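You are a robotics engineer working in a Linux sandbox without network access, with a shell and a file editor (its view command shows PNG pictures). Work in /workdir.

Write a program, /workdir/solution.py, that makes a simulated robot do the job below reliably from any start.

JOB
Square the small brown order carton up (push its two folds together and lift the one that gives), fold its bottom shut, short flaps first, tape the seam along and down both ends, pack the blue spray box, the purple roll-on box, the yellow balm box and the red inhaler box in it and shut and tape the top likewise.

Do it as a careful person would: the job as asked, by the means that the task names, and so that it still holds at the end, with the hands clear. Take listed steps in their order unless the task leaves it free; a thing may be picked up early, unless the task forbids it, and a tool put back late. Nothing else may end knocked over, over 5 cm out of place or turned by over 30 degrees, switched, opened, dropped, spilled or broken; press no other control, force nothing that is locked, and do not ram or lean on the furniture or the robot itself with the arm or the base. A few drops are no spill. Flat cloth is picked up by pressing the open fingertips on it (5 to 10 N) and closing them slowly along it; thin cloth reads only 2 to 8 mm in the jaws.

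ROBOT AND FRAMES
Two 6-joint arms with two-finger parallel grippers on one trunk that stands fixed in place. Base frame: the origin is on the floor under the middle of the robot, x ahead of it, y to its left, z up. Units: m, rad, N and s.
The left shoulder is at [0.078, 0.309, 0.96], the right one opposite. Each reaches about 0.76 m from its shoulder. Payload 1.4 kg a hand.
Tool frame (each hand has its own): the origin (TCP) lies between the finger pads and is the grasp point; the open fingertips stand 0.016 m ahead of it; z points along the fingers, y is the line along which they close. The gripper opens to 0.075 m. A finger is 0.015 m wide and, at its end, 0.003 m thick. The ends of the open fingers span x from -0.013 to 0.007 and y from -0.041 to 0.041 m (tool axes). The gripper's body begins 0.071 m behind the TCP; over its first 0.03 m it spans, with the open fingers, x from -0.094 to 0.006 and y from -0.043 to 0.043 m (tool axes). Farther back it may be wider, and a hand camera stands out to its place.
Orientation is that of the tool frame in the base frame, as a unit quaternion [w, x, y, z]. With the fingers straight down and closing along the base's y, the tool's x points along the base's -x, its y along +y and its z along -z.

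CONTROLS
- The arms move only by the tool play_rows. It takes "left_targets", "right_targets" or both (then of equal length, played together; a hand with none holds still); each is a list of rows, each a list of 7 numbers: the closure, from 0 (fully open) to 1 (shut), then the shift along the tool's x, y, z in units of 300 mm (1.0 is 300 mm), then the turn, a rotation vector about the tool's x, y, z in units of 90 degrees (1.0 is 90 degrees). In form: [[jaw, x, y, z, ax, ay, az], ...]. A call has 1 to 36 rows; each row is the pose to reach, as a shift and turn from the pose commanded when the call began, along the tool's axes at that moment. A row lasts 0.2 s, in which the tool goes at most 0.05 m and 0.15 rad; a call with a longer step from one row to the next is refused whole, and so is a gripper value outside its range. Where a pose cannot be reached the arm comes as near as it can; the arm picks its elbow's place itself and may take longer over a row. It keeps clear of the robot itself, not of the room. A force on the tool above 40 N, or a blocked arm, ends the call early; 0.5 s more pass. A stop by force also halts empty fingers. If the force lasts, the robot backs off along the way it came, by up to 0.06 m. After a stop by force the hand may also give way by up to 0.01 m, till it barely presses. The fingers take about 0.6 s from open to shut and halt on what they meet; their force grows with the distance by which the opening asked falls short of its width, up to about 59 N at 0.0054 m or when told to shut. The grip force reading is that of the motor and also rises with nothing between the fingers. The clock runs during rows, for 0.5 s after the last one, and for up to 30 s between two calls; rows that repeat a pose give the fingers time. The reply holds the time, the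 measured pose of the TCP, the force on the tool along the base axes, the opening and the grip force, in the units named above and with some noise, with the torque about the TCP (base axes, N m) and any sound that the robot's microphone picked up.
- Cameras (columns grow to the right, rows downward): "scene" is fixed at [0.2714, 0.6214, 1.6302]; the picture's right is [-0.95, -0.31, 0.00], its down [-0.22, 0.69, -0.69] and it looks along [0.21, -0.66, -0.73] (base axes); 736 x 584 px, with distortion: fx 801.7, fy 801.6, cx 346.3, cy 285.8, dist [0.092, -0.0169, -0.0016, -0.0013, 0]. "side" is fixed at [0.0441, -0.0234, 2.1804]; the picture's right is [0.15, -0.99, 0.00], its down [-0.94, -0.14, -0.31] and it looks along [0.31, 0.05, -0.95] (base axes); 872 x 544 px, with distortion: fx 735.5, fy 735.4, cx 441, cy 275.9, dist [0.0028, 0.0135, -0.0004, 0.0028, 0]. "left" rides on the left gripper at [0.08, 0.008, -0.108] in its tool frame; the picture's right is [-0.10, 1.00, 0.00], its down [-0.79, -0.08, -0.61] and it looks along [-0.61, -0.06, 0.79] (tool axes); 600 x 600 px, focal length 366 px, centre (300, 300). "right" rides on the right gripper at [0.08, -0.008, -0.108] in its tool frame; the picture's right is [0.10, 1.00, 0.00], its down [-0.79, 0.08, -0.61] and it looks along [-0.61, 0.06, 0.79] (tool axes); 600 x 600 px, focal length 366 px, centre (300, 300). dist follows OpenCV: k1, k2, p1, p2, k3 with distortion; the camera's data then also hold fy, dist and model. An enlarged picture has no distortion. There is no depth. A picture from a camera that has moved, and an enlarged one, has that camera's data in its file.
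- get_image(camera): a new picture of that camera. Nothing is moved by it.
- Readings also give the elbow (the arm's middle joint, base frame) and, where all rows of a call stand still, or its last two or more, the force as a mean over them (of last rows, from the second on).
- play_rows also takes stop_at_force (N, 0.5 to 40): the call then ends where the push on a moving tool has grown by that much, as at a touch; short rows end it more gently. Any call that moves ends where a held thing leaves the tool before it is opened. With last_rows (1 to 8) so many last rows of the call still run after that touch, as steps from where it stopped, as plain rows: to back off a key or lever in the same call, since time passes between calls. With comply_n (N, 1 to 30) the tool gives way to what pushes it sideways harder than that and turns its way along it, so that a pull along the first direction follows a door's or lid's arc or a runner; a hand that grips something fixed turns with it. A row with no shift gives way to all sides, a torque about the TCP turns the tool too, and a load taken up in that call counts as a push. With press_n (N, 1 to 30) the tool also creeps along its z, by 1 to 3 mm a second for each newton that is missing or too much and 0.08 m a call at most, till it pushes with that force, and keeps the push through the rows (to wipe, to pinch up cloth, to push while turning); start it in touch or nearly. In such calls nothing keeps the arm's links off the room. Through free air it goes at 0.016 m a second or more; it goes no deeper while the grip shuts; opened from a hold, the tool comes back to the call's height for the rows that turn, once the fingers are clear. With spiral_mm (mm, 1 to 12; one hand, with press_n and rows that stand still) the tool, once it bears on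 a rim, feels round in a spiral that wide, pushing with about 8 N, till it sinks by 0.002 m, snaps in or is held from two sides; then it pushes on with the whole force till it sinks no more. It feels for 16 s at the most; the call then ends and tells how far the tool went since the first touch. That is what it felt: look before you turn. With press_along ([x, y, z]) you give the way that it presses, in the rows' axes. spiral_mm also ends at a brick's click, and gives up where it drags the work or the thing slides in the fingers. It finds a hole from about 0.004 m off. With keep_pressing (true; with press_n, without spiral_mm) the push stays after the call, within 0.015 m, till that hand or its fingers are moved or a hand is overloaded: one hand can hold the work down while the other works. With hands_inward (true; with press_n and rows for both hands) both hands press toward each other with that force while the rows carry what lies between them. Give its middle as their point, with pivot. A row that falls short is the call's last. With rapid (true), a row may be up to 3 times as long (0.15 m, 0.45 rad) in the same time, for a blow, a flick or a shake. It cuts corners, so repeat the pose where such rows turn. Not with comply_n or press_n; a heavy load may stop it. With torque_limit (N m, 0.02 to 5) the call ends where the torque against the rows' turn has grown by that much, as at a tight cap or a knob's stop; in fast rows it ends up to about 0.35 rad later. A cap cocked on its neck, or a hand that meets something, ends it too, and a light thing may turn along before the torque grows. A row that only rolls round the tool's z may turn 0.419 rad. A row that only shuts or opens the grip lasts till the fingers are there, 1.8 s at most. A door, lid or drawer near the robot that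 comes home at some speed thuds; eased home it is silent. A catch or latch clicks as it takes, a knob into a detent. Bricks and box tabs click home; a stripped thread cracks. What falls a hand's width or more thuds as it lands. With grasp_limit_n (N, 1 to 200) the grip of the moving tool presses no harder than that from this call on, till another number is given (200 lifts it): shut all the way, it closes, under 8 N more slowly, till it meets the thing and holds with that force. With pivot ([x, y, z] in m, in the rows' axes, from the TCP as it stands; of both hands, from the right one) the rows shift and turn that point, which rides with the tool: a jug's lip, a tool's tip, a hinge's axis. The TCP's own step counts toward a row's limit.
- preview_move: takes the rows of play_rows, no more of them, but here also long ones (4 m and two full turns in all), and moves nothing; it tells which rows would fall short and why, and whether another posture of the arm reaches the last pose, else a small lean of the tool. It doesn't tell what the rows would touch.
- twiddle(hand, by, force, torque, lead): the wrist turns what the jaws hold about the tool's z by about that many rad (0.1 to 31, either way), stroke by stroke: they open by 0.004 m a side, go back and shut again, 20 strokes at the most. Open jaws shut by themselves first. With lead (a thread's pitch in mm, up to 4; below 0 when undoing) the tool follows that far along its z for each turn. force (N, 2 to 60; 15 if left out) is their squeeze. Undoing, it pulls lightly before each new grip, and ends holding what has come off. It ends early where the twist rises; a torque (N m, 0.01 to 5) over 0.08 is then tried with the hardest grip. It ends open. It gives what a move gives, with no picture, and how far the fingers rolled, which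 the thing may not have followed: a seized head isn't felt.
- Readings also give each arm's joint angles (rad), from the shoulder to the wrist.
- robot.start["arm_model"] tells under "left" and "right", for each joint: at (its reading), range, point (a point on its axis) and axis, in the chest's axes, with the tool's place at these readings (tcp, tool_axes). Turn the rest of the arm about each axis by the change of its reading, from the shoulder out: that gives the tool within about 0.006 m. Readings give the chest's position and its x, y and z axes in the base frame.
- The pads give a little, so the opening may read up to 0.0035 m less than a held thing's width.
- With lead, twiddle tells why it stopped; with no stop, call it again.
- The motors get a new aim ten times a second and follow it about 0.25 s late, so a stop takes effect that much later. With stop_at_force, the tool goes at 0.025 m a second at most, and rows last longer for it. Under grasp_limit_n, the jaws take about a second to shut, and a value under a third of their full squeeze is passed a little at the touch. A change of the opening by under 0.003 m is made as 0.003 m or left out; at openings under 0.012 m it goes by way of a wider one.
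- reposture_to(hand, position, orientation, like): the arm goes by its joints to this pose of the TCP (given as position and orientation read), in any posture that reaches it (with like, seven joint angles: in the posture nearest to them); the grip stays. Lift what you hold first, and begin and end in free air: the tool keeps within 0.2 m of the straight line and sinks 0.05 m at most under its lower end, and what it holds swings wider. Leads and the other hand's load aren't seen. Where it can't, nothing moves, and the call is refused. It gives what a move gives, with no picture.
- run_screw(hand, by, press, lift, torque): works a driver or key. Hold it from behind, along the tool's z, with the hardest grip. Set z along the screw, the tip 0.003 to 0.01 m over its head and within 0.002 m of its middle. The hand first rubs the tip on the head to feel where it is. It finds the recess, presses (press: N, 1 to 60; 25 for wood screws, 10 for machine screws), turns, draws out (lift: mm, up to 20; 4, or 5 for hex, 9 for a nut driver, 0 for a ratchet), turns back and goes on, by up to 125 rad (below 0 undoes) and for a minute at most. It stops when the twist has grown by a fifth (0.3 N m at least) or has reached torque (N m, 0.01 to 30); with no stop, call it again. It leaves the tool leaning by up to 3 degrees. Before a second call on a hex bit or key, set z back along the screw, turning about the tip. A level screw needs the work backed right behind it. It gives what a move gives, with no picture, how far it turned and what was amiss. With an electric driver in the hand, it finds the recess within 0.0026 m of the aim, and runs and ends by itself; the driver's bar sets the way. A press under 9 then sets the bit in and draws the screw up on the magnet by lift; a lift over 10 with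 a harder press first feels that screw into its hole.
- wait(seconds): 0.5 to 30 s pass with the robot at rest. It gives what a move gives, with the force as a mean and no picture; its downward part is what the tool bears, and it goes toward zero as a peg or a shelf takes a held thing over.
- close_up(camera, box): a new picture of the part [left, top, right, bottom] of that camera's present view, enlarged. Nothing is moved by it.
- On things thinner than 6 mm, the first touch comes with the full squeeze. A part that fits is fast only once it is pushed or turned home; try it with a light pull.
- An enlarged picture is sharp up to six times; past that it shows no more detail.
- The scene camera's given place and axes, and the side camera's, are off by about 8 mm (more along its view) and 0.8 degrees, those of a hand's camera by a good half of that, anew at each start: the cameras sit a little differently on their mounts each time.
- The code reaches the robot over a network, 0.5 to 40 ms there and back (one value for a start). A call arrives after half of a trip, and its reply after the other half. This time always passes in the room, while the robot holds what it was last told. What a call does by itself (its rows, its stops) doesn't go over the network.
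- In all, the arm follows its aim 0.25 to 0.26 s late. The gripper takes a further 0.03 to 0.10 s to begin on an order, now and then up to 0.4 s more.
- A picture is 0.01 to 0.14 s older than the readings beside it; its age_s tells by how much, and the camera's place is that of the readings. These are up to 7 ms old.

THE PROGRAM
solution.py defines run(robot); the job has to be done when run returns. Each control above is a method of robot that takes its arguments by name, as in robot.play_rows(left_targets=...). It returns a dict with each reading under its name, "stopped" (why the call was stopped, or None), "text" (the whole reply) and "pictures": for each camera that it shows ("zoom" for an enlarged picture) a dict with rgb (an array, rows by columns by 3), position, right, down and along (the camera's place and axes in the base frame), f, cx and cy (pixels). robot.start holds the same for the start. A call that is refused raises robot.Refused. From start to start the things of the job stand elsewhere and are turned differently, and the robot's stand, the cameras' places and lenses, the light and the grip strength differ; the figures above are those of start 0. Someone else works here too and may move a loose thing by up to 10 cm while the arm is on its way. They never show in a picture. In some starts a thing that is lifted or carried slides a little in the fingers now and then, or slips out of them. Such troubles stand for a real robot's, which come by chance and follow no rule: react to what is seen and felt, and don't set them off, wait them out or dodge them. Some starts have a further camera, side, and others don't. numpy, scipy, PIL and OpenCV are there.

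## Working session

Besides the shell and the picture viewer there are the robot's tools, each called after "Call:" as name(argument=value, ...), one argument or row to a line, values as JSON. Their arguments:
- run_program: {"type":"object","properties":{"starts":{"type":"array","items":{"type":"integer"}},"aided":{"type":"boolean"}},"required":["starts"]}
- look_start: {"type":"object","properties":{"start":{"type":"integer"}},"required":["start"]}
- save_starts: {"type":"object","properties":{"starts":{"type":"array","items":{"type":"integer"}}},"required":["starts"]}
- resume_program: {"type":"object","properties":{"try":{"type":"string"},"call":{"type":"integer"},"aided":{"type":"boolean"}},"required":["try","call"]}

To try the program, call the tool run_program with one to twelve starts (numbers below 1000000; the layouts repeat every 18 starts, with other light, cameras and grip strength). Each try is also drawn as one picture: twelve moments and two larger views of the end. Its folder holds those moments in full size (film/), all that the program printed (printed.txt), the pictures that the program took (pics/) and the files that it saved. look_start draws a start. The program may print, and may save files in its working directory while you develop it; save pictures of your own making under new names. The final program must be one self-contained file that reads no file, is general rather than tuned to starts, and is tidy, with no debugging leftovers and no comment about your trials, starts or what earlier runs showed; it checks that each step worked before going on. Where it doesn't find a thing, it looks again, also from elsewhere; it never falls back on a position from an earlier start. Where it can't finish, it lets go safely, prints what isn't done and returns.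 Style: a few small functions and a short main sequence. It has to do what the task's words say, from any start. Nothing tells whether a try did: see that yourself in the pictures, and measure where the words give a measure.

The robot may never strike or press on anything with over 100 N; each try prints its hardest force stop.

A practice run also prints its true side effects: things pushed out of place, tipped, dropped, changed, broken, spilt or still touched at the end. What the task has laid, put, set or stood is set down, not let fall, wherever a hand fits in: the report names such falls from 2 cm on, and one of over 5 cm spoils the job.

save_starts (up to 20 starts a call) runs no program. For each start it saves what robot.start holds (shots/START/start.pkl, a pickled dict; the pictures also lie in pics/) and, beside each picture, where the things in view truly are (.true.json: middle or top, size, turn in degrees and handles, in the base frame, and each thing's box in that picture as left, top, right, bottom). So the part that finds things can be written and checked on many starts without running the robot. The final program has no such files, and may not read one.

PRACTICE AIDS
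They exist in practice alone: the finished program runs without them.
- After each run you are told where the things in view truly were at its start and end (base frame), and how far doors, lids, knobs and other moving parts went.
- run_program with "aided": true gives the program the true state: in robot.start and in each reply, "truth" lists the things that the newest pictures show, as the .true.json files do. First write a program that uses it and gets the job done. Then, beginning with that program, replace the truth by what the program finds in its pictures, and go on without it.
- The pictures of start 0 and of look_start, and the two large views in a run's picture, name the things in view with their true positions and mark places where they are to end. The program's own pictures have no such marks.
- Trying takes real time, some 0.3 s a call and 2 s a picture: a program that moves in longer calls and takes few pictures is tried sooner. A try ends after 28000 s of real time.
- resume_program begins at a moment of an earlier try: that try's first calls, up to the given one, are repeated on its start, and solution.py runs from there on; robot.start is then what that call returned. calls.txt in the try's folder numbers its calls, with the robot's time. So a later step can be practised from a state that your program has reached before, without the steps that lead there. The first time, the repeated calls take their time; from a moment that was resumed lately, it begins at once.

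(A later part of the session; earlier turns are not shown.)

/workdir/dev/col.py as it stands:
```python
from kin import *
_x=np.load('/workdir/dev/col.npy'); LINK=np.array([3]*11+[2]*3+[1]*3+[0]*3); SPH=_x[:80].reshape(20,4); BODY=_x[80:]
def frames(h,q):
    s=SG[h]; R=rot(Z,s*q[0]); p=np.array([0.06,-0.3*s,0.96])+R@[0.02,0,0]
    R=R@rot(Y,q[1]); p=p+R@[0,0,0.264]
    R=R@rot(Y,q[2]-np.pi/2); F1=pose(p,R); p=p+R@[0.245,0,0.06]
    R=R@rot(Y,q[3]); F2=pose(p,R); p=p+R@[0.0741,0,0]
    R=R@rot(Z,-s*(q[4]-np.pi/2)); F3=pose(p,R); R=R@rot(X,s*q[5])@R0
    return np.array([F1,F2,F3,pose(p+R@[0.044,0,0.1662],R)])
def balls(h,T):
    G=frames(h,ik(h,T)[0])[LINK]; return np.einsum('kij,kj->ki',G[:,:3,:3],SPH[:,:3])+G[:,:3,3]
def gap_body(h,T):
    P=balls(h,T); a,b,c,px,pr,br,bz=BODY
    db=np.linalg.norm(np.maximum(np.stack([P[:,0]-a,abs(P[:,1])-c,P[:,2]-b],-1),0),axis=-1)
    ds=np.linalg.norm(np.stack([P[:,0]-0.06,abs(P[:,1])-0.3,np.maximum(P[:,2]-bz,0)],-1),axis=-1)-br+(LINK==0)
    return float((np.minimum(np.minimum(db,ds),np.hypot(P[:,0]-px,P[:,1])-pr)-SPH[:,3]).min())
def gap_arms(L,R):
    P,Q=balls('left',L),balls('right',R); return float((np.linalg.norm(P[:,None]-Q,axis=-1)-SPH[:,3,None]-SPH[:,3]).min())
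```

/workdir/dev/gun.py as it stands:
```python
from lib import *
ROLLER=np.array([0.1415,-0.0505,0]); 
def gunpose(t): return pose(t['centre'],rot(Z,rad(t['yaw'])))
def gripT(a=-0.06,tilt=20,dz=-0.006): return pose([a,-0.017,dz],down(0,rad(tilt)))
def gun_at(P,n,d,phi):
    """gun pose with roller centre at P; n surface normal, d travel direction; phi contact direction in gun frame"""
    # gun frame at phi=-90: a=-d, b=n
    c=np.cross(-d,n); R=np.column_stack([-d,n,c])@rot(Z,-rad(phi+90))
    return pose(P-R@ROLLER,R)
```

```bash
cd /workdir; cat src/p6*.py src/p9*.py src/harness.py; cat tools/build.py
```

```text
# ---------------------------------------------------------------------------- squaring the carton

def free_spot_near(bot, ideal, size, inside, gap=0.012):
    """The spot nearest to ideal where the carton is that far on the table and off other things."""
    shifts = np.array(sorted(itertools.product(np.arange(-0.15, 0.151, 0.005), repeat=2), key=np.linalg.norm))
    spots = ideal + np.c_[shifts, np.zeros(len(shifts))]
    gaps, insides = footing(bot, spots, size, ('carton',))
    return spots[np.minimum(np.minimum(gaps - gap, insides - inside), 0).argmax()]


def bring_carton_back(bot):
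    slide_carton(bot, free_spot_near(bot, [0.385, -0.21, -105], FLAT_CARTON, 0.115), 0.012, 5)
    bot.fold = 2


def front_wall(bot):
    """The frame on the table under the middle of the wall that the carton lies on."""
    return on_table(bot.places['carton']) @ pose(-WIDE / 2 * way(bot.fold)[0] * X)


def lying_spot(front, fold):
    return spot_of(front @ pose(WIDE / 2 * way(fold)[0] * X))


def put_lying_carton(bot, spot, fold):
    bot.places['carton'], bot.fold, bot.obstacles['carton'] = spot, fold, lying_carton(spot, fold)


def track_lying_carton(bot, *arms):
    """Finds where the carton lies on its front wall, and how far it is open."""
    front, fits = front_wall(bot), []
    middle = at(front, 0.05 * Z)
    views = [bot.look(arm) for arm in arms] + bot.look_fixed(middle, 0.28)
    for wider in (False, True):
        if wider:
            views.append(look_at(bot.right, middle, distances=(0.33, 0.45), slopes=(35, 80)))
        for fold in (5, 30, 55, 80, 105) if wider else (bot.fold,):
            fits.append(Fit(lambda x: lying_carton(x[:3], x[3]), np.r_[lying_spot(front, fold), fold], [0.02, 0.02, 8, 15],
                            views, ('brown',), 0.05 if wider else 0.03, others_than(bot, 'carton')))
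        fit = max(fits, key=lambda fit: fit.support)
        if fit.quality > 0.55 and fit.support > 80 and (fit.doubt < [0.002, 0.002, 1, 2]).all():
            return put_lying_carton(bot, fit.x[:3], fit.x[3])
    raise Trouble('the lying carton is not clearly seen')


def right_fold(fold):
    """Where the right fold is in the front wall's frame."""
    return LONG / 2 * X + CARD * Z + WIDE * way(fold)[[0, 2, 1]]


def fold_tool(arm, front, points, leans, spins, offset=TIP, opening=0, touch=()):
    """Poses that bring the fingertips to points, leaning away from the carton."""
    choices = list(itertools.product(leans, spins, (0, 12, 22, 32) if arm.side > 0 else (12, 22)))
    options = [[front @ tip_at(point, turn(Z, spin) @ turn(Y, lean) @ facing(90, 90 - tilt), offset) for point in points]
               for lean, spin, tilt in choices]
    costs = [1e-4 * (abs(lean - leans[0]) + abs(spin) + tilt) for lean, spin, tilt in choices]
    return arm.choose(options, costs, ignore=('carton', 'table'), opening=opening,
                      touch=joined([arm.bot.obstacles['table'], *touch]))


def feel_table(arm, T, outward):
    """Brings the fingertips down on the table a little outward of T; gives T at the height felt."""
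    beside = shifted(T, 0.015 * outward)
    arm.travel(arm.raised(shifted(beside, 0.01 * outward), 0.035), 0)
    arm.move(shifted(beside, 0.012 * Z))
    arm.settle()
    arm.press(-3 * Z, shifted(beside, -0.002 * Z), step=0.003)
    return shifted(T, (arm.place - T)[2, 3] * Z)


def back_left_fold(bot):
    """The left fingertips become a stop for the left fold."""
    front = front_wall(bot)
    leaning = lying_carton(lying_spot(front, 103), 103)
    stop = fold_tool(bot.left, front, [-LONG / 2 * X], (-52, -47), (15, -15, 30, -30), touch=[leaning])[0]
    stop = feel_table(bot.left, stop, -front[:3, 0])
    bot.left.press(-2 * Z, shifted(stop, -0.006 * front[:3, 0]), step=0.003)
    return stop


def push_folds(bot, height):
    """Pushes the folds together and lifts the right one, whose fingertip starts at height."""
    (left, right), front, folds = bot.arms, front_wall(bot), (2, 10, 20, 30, 45, 60)
    u, lifts = front[:3, 0], fold_tool(right, front, [right_fold(fold) for fold in folds], (30, 22), (15, -15, 30, -30))
    stop = back_left_fold(bot)
    level = feel_table(right, shifted(lifts[0], -right_fold(2)[2] * Z), u)
    lifts = {fold: shifted(T, ((level - lifts[0])[2, 3] + height) * Z) for fold, T in zip(folds, lifts)}
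    right.press(0 * Z, shifted(lifts[2], 0.015 * u), shifted(lifts[2], 0.008 * u), step=0.003)
    right.settle(tolerance=0.0007)

    def push(fold, force):
        bot.move({left: [stop], right: [lifts[fold]]}, step=0.005, angle=3, pushes={
            left: (force * u - 3 * Z, TIP), right: (-force * (u + np.tan(np.radians(0.55 * (fold - 2))) * Z), TIP)})

    for fold, force in ((2, 3), (2, 8), (2, 13), (2, 18), (10, 19), (20, 17), (30, 13)):
        push(fold, force)
    gives = np.linalg.norm(at(right.place, TIP) - at(left.place, TIP)) < LONG + WIDE - 0.002
    for fold, force in ((45, 9), (60, 7), (45, 3)) if gives else ((20, 13), (10, 13), (2, 8)):
        push(fold, force)
    away = {left: shifted(stop, -0.04 * u + 0.003 * Z), right: shifted(right.goal, 0.06 * u)}
    bot.move({arm: [T, arm.raised(T, 0.06)] for arm, T in away.items()}, step=0.012,
             pushes={arm: (0 * Z, TIP) for arm in bot.arms})
    put_lying_carton(bot, lying_spot(front, 25 if gives else 2), 25 if gives else 2)


def overfold(bot, seconds):
    """Takes the walls far past square and holds them there, since their creases spring back.

    The right fingers straddle the right fold. Past square they press it down, and the left
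    hand gets out of the way.
    """
    (left, right), front, opening = bot.arms, front_wall(bot), 0.02
    folds = [bot.fold] + [fold for fold in (40, 55, 70, 85) if fold > bot.fold + 5] + [100, 112, 124, 135]
    points = [right_fold(fold) - 0.018 * X + (CARD + np.interp(fold, (60, 90), (0.004, 0))) * Z for fold in folds]
    upper_tip = TIP + opening / 2 * Y
    path = fold_tool(right, front, points, (30, 38, 22), (0, 15, -15), upper_tip, opening)
    u, stop = front[:3, 0], back_left_fold(bot)
    right.travel(shifted(path[0], 0.02 * u + 0.03 * Z), opening)
    right.move(shifted(path[0], 0.01 * u + 0.002 * Z), step=0.008)
    right.settle()
    for fold, T in zip(folds, path):
        inward, down = np.interp(fold, (85, 100, 112), (4, 3, 2)), np.interp(fold, (70, 100, 112, 135), (0, 9, 8, 2))
        backing = (stop, inward * u - 3 * Z) if fold < 105 else (shifted(stop, -0.002 * (fold - 85) * u + 0.006 * Z), 0 * Z)
        bot.move({left: [backing[0]], right: [T]}, step=0.006,
                 pushes={left: (backing[1], TIP), right: (-inward * u - down * Z, upper_tip)})
    left.move(left.raised(shifted(left.goal, -0.04 * u), 0.08))
    for _ in range(seconds // 10):
        bot.wait(10)
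    right.press(0 * Z, *path[-2:-5:-1], point=upper_tip, step=0.01)
    right.move(right.raised(shifted(path[-4], 0.05 * u), 0.04), step=0.012)
    put_lying_carton(bot, lying_spot(front, 85), 85)


def square_carton(bot):
    heights, times = [0.008, 0.0095, 0.007, 0.011], [20, 40, 80, 120, 120]
    while bot.fold < 87 and heights and times:
        if bot.fold < 10:
            push_folds(bot, heights.pop(0))
        else:
            overfold(bot, times.pop(0))
        bot.wait(2)
        track_lying_carton(bot, *bot.arms)
    check(82 < bot.fold < 98, 'the carton does not stay square')

# ---------------------------------------------------------------------------- the job

STEPS = [('get its bearings', calibrate), ('find the things', survey), ('slide the carton aside', shift_carton_aside),
         ('stand the boxes aside', store_boxes), ('bring the carton back', bring_carton_back),
         ('square the carton', square_carton)]


def run(robot):
    bot = Bot(robot)
    for name, step in STEPS:
        step(bot)


# ======================= development harness =======================
import pickle, time, traceback, sys, os
np.set_printoptions(precision=3, suppress=True, linewidth=200)
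TR, NOW, SEEN = {}, {}, []
class Spy:
    def __init__(s, robot, n=0): s.r, s.n, s.start, s.Refused = robot, n, robot.start, robot.Refused; s.note(robot.start)
    def note(s, r):
        if r.get('truth'):
            NOW.clear(); NOW.update({t['name'].replace('small brown order ', '').replace('carton ', ''): t for t in r['truth']}); TR.update(NOW)
    def __getattr__(s, name):
        def f(**kw):
            r = getattr(s.r, name)(**kw); s.n += 1; s.note(r)
            extra = [l[:150] for l in r['text'].split('\n') if name in ('play_rows', 'wait') and not l.startswith(('t:', 'left_', 'right_', 'chest', 'stops so far', 'left joints allow', 'right joints allow', 'truth', 'heard: rip'))]
            if extra: print('   NOTE', s.n, extra)
            return r
        return f
def lite(v):
    v = pickle.loads(pickle.dumps(vars(v))); v['masks'] = {}; v['rgb'] = v['rgb'].clip(0, 255).round().astype(np.uint8); return v
def unlite(d):
    v = View.__new__(View); vars(v).update(d); v.rgb = v.rgb.astype(np.float32); return v
def dump(bot, name, quiet=False, **kw):
    d = {k: v for k, v in vars(bot).items() if k not in ('robot', 'readings', 'arms', 'left', 'right', 'fixed')}
    pickle.dump(dict(bot=d, arms=[{k: v for k, v in vars(a).items() if k != 'bot'} for a in bot.arms], fixed={k: lite(v) for k, v in bot.fixed.items()}, n=bot.robot.n, tr=TR, kw=kw,
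                     readings={k: v for k, v in bot.readings.items() if k not in ('pictures', 'truth')}), open(f'st_{name}.pkl', 'wb'))
    if not quiet: print('== state', name, 'call', bot.robot.n, 't=%.0f' % bot.readings['t'])
def restore(robot, path):
    d = pickle.load(open(path, 'rb')); bot = Bot.__new__(Bot); vars(bot).update(d['bot']); TR.update(d['tr']); bot.robot = Spy(robot, d['n']) if robot else None; bot.readings = d['readings']
    bot.arms = bot.left, bot.right = Arm.__new__(Arm), Arm.__new__(Arm)
    for a, s in zip(bot.arms, d['arms']): vars(a).update(s); a.bot = bot
    bot.fixed = {k: unlite(v) for k, v in d['fixed'].items()}; bot.kw = d['kw']
    return bot
def overlay(view, shape, place=None, col=(255, 0, 0), im=None):
    im = view.rgb[..., ::-1].clip(0, 255).astype(np.uint8).copy() if im is None else im
    for p in outline(shape, view, view.place if place is None else place, None, 0.004)[2]: cv2.circle(im, (int(round(p[0])), int(round(p[1]))), 1, col, -1)
    return im
def flaps():
    c = NOW.get('carton', {})
    return 'T %s yaw %s tilt %s ' % (c.get('centre'), c.get('yaw'), c.get('tilt')) + ' '.join('%s%.0f' % (''.join(w[0] for w in k.split()), v['now']) for k, v in sorted(NOW.items()) if 'now' in v and abs(v['now']) > 2.5 and k != 'back wall')
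def show(bot, tag='', arms=None):
    print(bot.robot.n, tag, ' | '.join('%s e%s%s F%s op%.1f' % (a.name[0], (d[:3] * 1000).round(0), np.degrees(d[3:]).round(0), a.reading('contact_force').round(0), a.reading('opening') * 1000) for a in arms or bot.arms for d in [difference(a.goal, a.place)]).replace('. ', ' ').replace('.]', ']').replace('  ', ' '))
def snap(bot, tag, target, radius=0.18, save=True):
    views = bot.look_fixed(np.asarray(target), radius); show(bot, tag); print('     ', flaps())
    if save:
        for v in views: cv2.imwrite(f'my_{bot.robot.n:04d}_{tag}_{v.camera}.jpg', v.rgb[..., ::-1])
_view = Bot.view
def _logged(self, *a):
    v = _view(self, *a); SEEN.append(v); v.n = self.robot.n; v.truth = dict(NOW); del SEEN[:-40]; return v
Bot.view = _logged
def keep_views(name, count):
    pickle.dump([lite(v) for v in SEEN[-count:]], open(f'views_{name}.pkl', 'wb'))
AFTER = {}
def run(robot):
    first = 0
    if FROM: bot = restore(robot, '/workdir/runs/%s/st_%s.pkl' % FROM); first = int(FROM[1]) if FROM[1].isdigit() else len(STEPS)
    else: bot = Bot(Spy(robot))
    try:
        for k, (name, step) in list(enumerate(STEPS))[first:TO]:
            t = time.time(); (attempt(bot, step) if 'attempt' in globals() else step(bot)); print('done', k, name, 'real %.0fs' % (time.time() - t))
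            if step.__name__ in AFTER: AFTER[step.__name__](bot)
            dump(bot, str(k + 1))
        if 'extra' in globals(): extra(bot)
    except Exception:
        print('FAILED at call', bot.robot.n, [f'{f.name}:{f.lineno}' for f in traceback.extract_tb(sys.exc_info()[2])][1:], repr(sys.exc_info()[1])[:300]); keep_views('fail', 10); dump(bot, 'fail')
def _cal(bot):
    k = TR.get('carton')
    if k: print('  carton err', (bot.places['carton'] - np.r_[(np.array(k['centre']) + 0.075 * way(k['yaw']))[:2], k['yaw']]) * [1000, 1000, 1])
    print('  fixed', list(bot.fixed), 'offs', *[np.degrees(a.offsets).round(1) for a in bot.arms])
def truth_errors(bot):
    for name, t in TR.items():
        key = 'gun' if name == 'red tape gun' else name.split()[0]
        if key in bot.places and ('box' in name or key in ('gun', 'leaflet')):
            e = bot.places[key] - np.r_[t['centre'][:2], t['yaw']]; print('  %s[%.0f %.0f %.0f]' % (key, e[0] * 1000, e[1] * 1000, wrap(e[2], 90)), '' if key not in bot.flat or bot.flat[key] == (t['centre'][2] < 0.77) else 'WRONG-FLAT', end='')
    print()
def _sur(bot):
    keep_views('survey', 6); print('  table', spot_of(bot.table), bot.table_size); truth_errors(bot)
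AFTER.update(calibrate=_cal, survey=_sur)

def logged(name):
    f = globals()[name]
    def g(bot, *a, **k):
        t = time.time(); r = f(bot, *a, **k); c = next((x for x in a if isinstance(x, str)), None)
        print(' ', bot.robot.n, name, *[x.name for x in a if isinstance(x, Arm)], c, c and bot.places[c], c and 'flat' * bot.flat[c], '%.0fs' % (time.time() - t)); dump(bot, 'c%d' % bot.robot.n, quiet=True); return r
    globals()[name] = g
for _n in ('carry_box', 'slide_box', 'tumble'): logged(_n)
AFTER.update(shift_carton_aside=_cal, store_boxes=truth_errors)

def after(name, f):
    g = globals()[name]
    def h(*a, **k):
        r = g(*a, **k); f(*a, **k); return r
    h.__name__ = name; globals()[name] = h
def _ly(bot, *a):
    k = NOW.get('carton') or TR.get('carton'); w = NOW.get('left wall') or NOW.get('right wall') or {}
    if k: print('  %d lying: fold %.1f (true %s) err' % (bot.robot.n, bot.fold, w.get('now')), ((spot_of(front_wall(bot)) - np.r_[k['centre'][:2], k['yaw']]) * [1000, 1000, 1]).round(0), 'at', bot.places['carton'])
after('track_lying_carton', _ly)
"""build.py final | build.py [from=RUN:STATE] [to=N] [x=extra.py]  -> solution.py (and dev/m.py for import)"""
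import sys,glob,pickle
a=dict(s.split('=') for s in sys.argv[1:] if '=' in s)
src=''.join(open(f).read() for f in sorted(glob.glob('/workdir/src/p*.py')))
FROM=None
if 'from' in a:
    r,st=a['from'].split(':'); r=sorted(glob.glob(f'/workdir/runs/{r}*'))[0].split('/')[-1]; FROM=(r,st)
    print('resume',r,'call',pickle.load(open(f'/workdir/runs/{r}/st_{st}.pkl','rb'))['n'])
dev=src+open('/workdir/src/harness.py').read()+f"FROM={FROM!r}\nTO={a.get('to')}\n"+(open('/workdir/'+a['x']).read() if 'x' in a else '')
open('/workdir/dev/m.py','w').write(dev)
open('/workdir/solution.py','w').write(src if 'final' in sys.argv else dev)
```

```bash
cd /workdir; ls x dev tools runs | head -150
```

```text
dev:
__pycache__
c2.py
c3.py
c4.py
cal1.py
col.npy
col.py
d1.py
d2.py
d3.py
fit.py
fitcol.py
gun.py
k1.py
kin.py
lay.py
lib.py
m.py
mock.py
ops.py
s1.py
s2.py
solid.py
sph.py
t2.py
t3.py
t4.py
t5.py
t6.py
t7.py
t_lay.py
t_reach1.py
vis.py

runs:
002_start4
003_start4
004_start22
004_start4
005_start3
006_start3
007_start5
008_start7
009_start2
010_start3
011_start3
012_start3
013_start3
014_start3
015_start3
016_start3
017_start3
018_start3
019_start3
020_start3
021_start3
022_start3
023_start3
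024_start3
025_start3
026_start3
027_start3
028_start3
029_start3
030_start3
031_start3
032_start3
033_start3
034_start3
035_start3
036_start3
037_start3
038_start3
039_start3
040_start4
041_start3
042_start3
043_start3
044_start3
045_start3
046_start3
047_start3
048_start3
049_start3
050_start3
051_start3
052_start3
053_start3
054_start3
055_start3
056_start3
057_start21
057_start3
057_start4
058_start3
058_start4
059_start15
059_start3
060_start3
061_start3
062_start3
063_start3
064_start3

tools:
build.py
dry.py
dryall.sh
plot.py
sheet.py

x:
a.py
```

```bash
cd /workdir; cat tools/dry.py; cat tools/plot.py; cat tools/dryall.sh
```

```text
"""dry.py START [V=1]: perfect kinematics, no physics; fits return their guess"""
import sys,pickle,os,io,contextlib,json,glob; sys.path.insert(0,'/workdir/dev')
import m; from m import *
class Mock:
    class Refused(Exception): pass
    def __init__(s,n):
        s.start=pickle.load(open(f'/workdir/shots/{n}/start.pkl','rb')); s.t=0; s.calls=0; s.worst={}; s.bot=None; s.limit=0
        s.ideal=Bot(s); s.T={a:a.command for a in s.ideal.arms}; s.op={a:0.075 for a in s.T}
        if m.FROM:
            b=restore(None,'/workdir/runs/%s/st_%s.pkl'%m.FROM); s.T={a:c.command for a,c in zip(s.ideal.arms,b.arms)}
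    def read(s):
        r=dict(t=s.t,stopped=None,text='t: 0'); s.calls+=1
        for a,c in zip(s.ideal.arms,s.bot.arms):
            q=c.aim-c.offsets+BACKLASH*c.lead/FRICTION; x,y,z,w=Rotation.from_matrix(s.T[a][:3,:3]).as_quat(); h=a.name
            r.update({h+'_position':s.T[a][:3,3],h+'_orientation':[w,x,y,z],h+'_joint angles':np.insert(q,2,0),h+'_contact_force':[0,0,0],h+'_opening':s.op[a] or (0.034 if s.limit==30 else 0.021 if s.limit==200 else 0.004),h+'_gripper_force':0})
        return r
    def play_rows(s,**kw):
        n=0; s.limit=kw.get('grasp_limit_n',s.limit)
        for a in s.ideal.arms:
            T0=s.T[a]
            for r in kw.get(a.name+'_targets',[]):
                T=T0@pose(np.array(r[1:4])*0.3,rotation(np.array(r[4:7])*np.pi/2)); assert steps_between(s.T[a],T,0.05,8.59)<=1; assert 0<=r[0]<=1; s.T[a]=T; s.op[a]=0.075*(1-r[0]); n=len(kw[a.name+'_targets'])
        L,R=s.bot.arms; B=[c.balls(c.aim) for c in (L,R)]
        for key,v in (('arms',gap_to_balls(*B)),('trunkL',gap_to_shape(B[0],TRUNK)),('trunkR',gap_to_shape(B[1],TRUNK)),('roomL',L.solve(L.goal)[1]),('roomR',R.solve(R.goal)[1])):
            if v<s.worst.get(key,(9,))[0]: s.worst[key]=(round(float(v),3),[f.name+':%d'%f.lineno for f in traceback.extract_stack() if f.filename.endswith('m.py') and f.name not in('send','move','f','travel','move_by','press','run','settle','set_jaws','attempt')][-1:])
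        s.t+=0.2*n+0.5; return s.read()
    def get_image(s,camera): return {'pictures':{camera:s.start['pictures'][camera]},'text':'','stopped':None}
    def close_up(s,camera,box): return {'pictures':{'zoom':s.start['pictures'].get(camera,s.start['pictures']['scene'])},'text':'','stopped':None}
    def wait(s,seconds): s.t+=seconds; return s.read()
class FakeFit:
    def __init__(s,model,guess,spread,views,colours,reach=0.02,others=None,**kw):
        model(np.array(guess,float)); s.x=np.array(guess,float); s.places=[v.place for v in views]; s.covariance=np.eye(len(guess)+6*len(views))*1e-6; s.doubt=np.zeros(len(guess)); s.support=200; s.quality=0.9; s.pixel=[0.001]*len(views); s.views=views; s.model=model
def from_truth(n):
    import lay; t=lay.truth(n)
    def survey(bot):
        bot.table=on_table([0.325+lay.OFF[n][0],-0.165+lay.OFF[n][1],0]) if n in lay.OFF else on_table([0.183,-0.135,-45]); bot.table_size=size=np.array([0.52,0.985])
        bot.places['leaflet']=table_spot(bot,0.413,0.285,0); bot.places['gun']=table_spot(bot,0.224,-0.356,10)
        bot.obstacles={'table':blocks((bot.table@pose([0.26,0,-0.1]),(0.53,2.5,0.2))),'leaflet':joined([leaflet_shape(bot.places['leaflet']),block_on_table(bot.places['leaflet'],LEAFLET[:2]+(0.02,))]),'wall':blocks((bot.table@pose(0.62*X),(0.2,2.5,2))),'gun':gun_bulk(on_table(bot.places['gun'],GUN_LEVEL))}
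        k=t['carton']; put_flat_carton(bot,np.r_[(np.array(k['centre'])+0.075*way(k['yaw']))[:2],k['yaw']])
        for name,b in t.items():
            if name.endswith('box') and name.split()[0] in BOXES: put_box(bot,name.split()[0],np.r_[b['centre'][:2],b['yaw']],b['centre'][2]<0.77)
        rest(*bot.arms)
    m.STEPS[:2]=[('-',lambda b:None),('-',survey)]; m.AFTER.clear()
if __name__=='__main__':
    if not m.FROM: from_truth(int(sys.argv[1]))
    mock=Mock(int(sys.argv[1])); d='/tmp/mock/'+sys.argv[1]; os.makedirs(d,exist_ok=True); os.chdir(d); m.Fit=FakeFit
    send=Bot.send
    def s2(self,*a,**k): mock.bot=self; return send(self,*a,**k)
    Bot.send=s2
    if os.environ.get('LAX'): m.check=lambda c,w: c or print('CHECK',w)
    out=io.StringIO()
    with contextlib.redirect_stdout(out): m.run(mock)
    o=out.getvalue(); print(o if os.environ.get('V') else o[o.index('FAILED'):] if 'FAILED' in o else '\n'.join(l for l in o.split('\n') if l.startswith('CHECK')))
    print('t=%.0f calls=%d'%(mock.t,mock.calls),mock.worst)
"""top view of a bot's obstacles"""
import sys; sys.path.insert(0,'/workdir/dev')
from m import *
def plot(bot,arms=False,scale=520):
    im=np.full((int(0.85*scale),int(1.4*scale),3),255,np.uint8); px=lambda p:np.stack([(0.6-p[...,1])*scale,(0.9-p[...,0])*scale],-1).astype(np.int32)
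    C=dict(blue=(255,80,0),purple=(160,0,140),yellow=(0,200,220),red=(0,0,255),carton=(60,120,170),gun=(0,0,120))
    t=at(bot.table,[[0,-.49,0],[.52,-.49,0],[.52,.49,0],[0,.49,0]]); cv2.polylines(im,[px(t)],True,(0,150,0),1)
    for name,sh in list(bot.obstacles.items())+[('t',TRUNK)]:
        if name in('table','wall'): continue
        for T,h in zip(*sh):
            P=at(T,np.array(list(itertools.product((-1,1),repeat=3)))*h); cv2.polylines(im,[cv2.convexHull(px(P))],True,C.get(name,(90,90,90)),2 if name in C else 1)
    if arms:
        for a in bot.arms:
            for b in a.balls(a.aim): cv2.circle(im,tuple(px(b[:3]).tolist()),int(b[3]*scale),(120,120,120),1)
    return im
if __name__=='__main__':
    cv2.imwrite('/workdir/v/a.png',np.hstack([plot(restore(None,p),True) for p in sys.argv[1:]]))
#!/bin/bash
# dry-run layouts (default all), short report
cd /workdir; L=${@:-0 1 2 3 4 5 6 7 8 9 10 11 12 13 14 15 16 17}
for n in $L; do echo $n; done | xargs -P 2 -I{} sh -c 'OMP_NUM_THREADS=1 OPENBLAS_NUM_THREADS=1 timeout 550 python3 tools/dry.py {} > /tmp/dry{}.txt 2>&1'
for n in $L; do echo "$n: $(cat /tmp/dry$n.txt | grep -v '^== state' | tr -d "'\n" | cut -c1-${W:-260})"; done
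```

```bash
cd /workdir; ls runs/048_start3 runs/036_start3 runs/064_start3 | head -80; wc -l dev/t*.py dev/ops.py dev/gun.py dev/lib.py; cat dev/ops.py | head -150
```

```text
runs/036_start3:
calls.txt
film
film.png
my_b.pkl
my_b.png
my_d.pkl
my_d.png
my_l.pkl
my_l.png
pics
printed.txt
solution.py
st_y.pkl

runs/048_start3:
calls.txt
film
film.png
my_a.pkl
my_a.png
my_b.pkl
my_b.png
my_c.pkl
my_c.png
my_d.pkl
my_d.png
my_e.pkl
my_e.png
pics
printed.txt
solution.py
st_y.pkl

runs/064_start3:
calls.txt
film
film.png
pics
printed.txt
solution.py
st_6.pkl
st_o1.pkl
    6 dev/t2.py
   10 dev/t3.py
   12 dev/t4.py
   29 dev/t5.py
   10 dev/t6.py
   15 dev/t7.py
   11 dev/t_lay.py
   20 dev/t_reach1.py
   15 dev/ops.py
    9 dev/gun.py
  152 dev/lib.py
  289 total
from lib import *
def chuck(c,u,pitch,beta=rad(62),half=0.1035):
    w=np.cross(Z,u); m=w*np.cos(pitch)-Z*np.sin(pitch)
    return tip(c-half*u,aim(u*np.sin(beta)+m*np.cos(beta),x=-u*np.cos(beta)+m*np.sin(beta)))
def yawv(a): return np.array([np.cos(rad(a)),np.sin(rad(a)),0])
from col import *
def hd(deg,pitch): return down(rad(deg),rad(90-pitch))
class Top:
    """mouth of the standing carton: c centre at short-hinge height, seam heading"""
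    def __init__(s,c,head): s.c=np.array(c,float); s.h=head; s.d=yawv(head); s.n=yawv(head-90)
    def P(s,a,n,z): return s.c+a*s.d+n*s.n+z*Z
    def short(s,sg,ang,r,out=0.002):
        a=rad(ang); return s.P(sg*(0.1-r*np.sin(a)+out*np.cos(a)),0,r*np.cos(a)+out*np.sin(a))
    def long(s,sg,ang,r,out=0.002,a0=0):
        a=rad(ang); return s.P(a0,sg*(0.075-r*np.sin(a)+out*np.cos(a)),0.004+r*np.cos(a)+out*np.sin(a))
```

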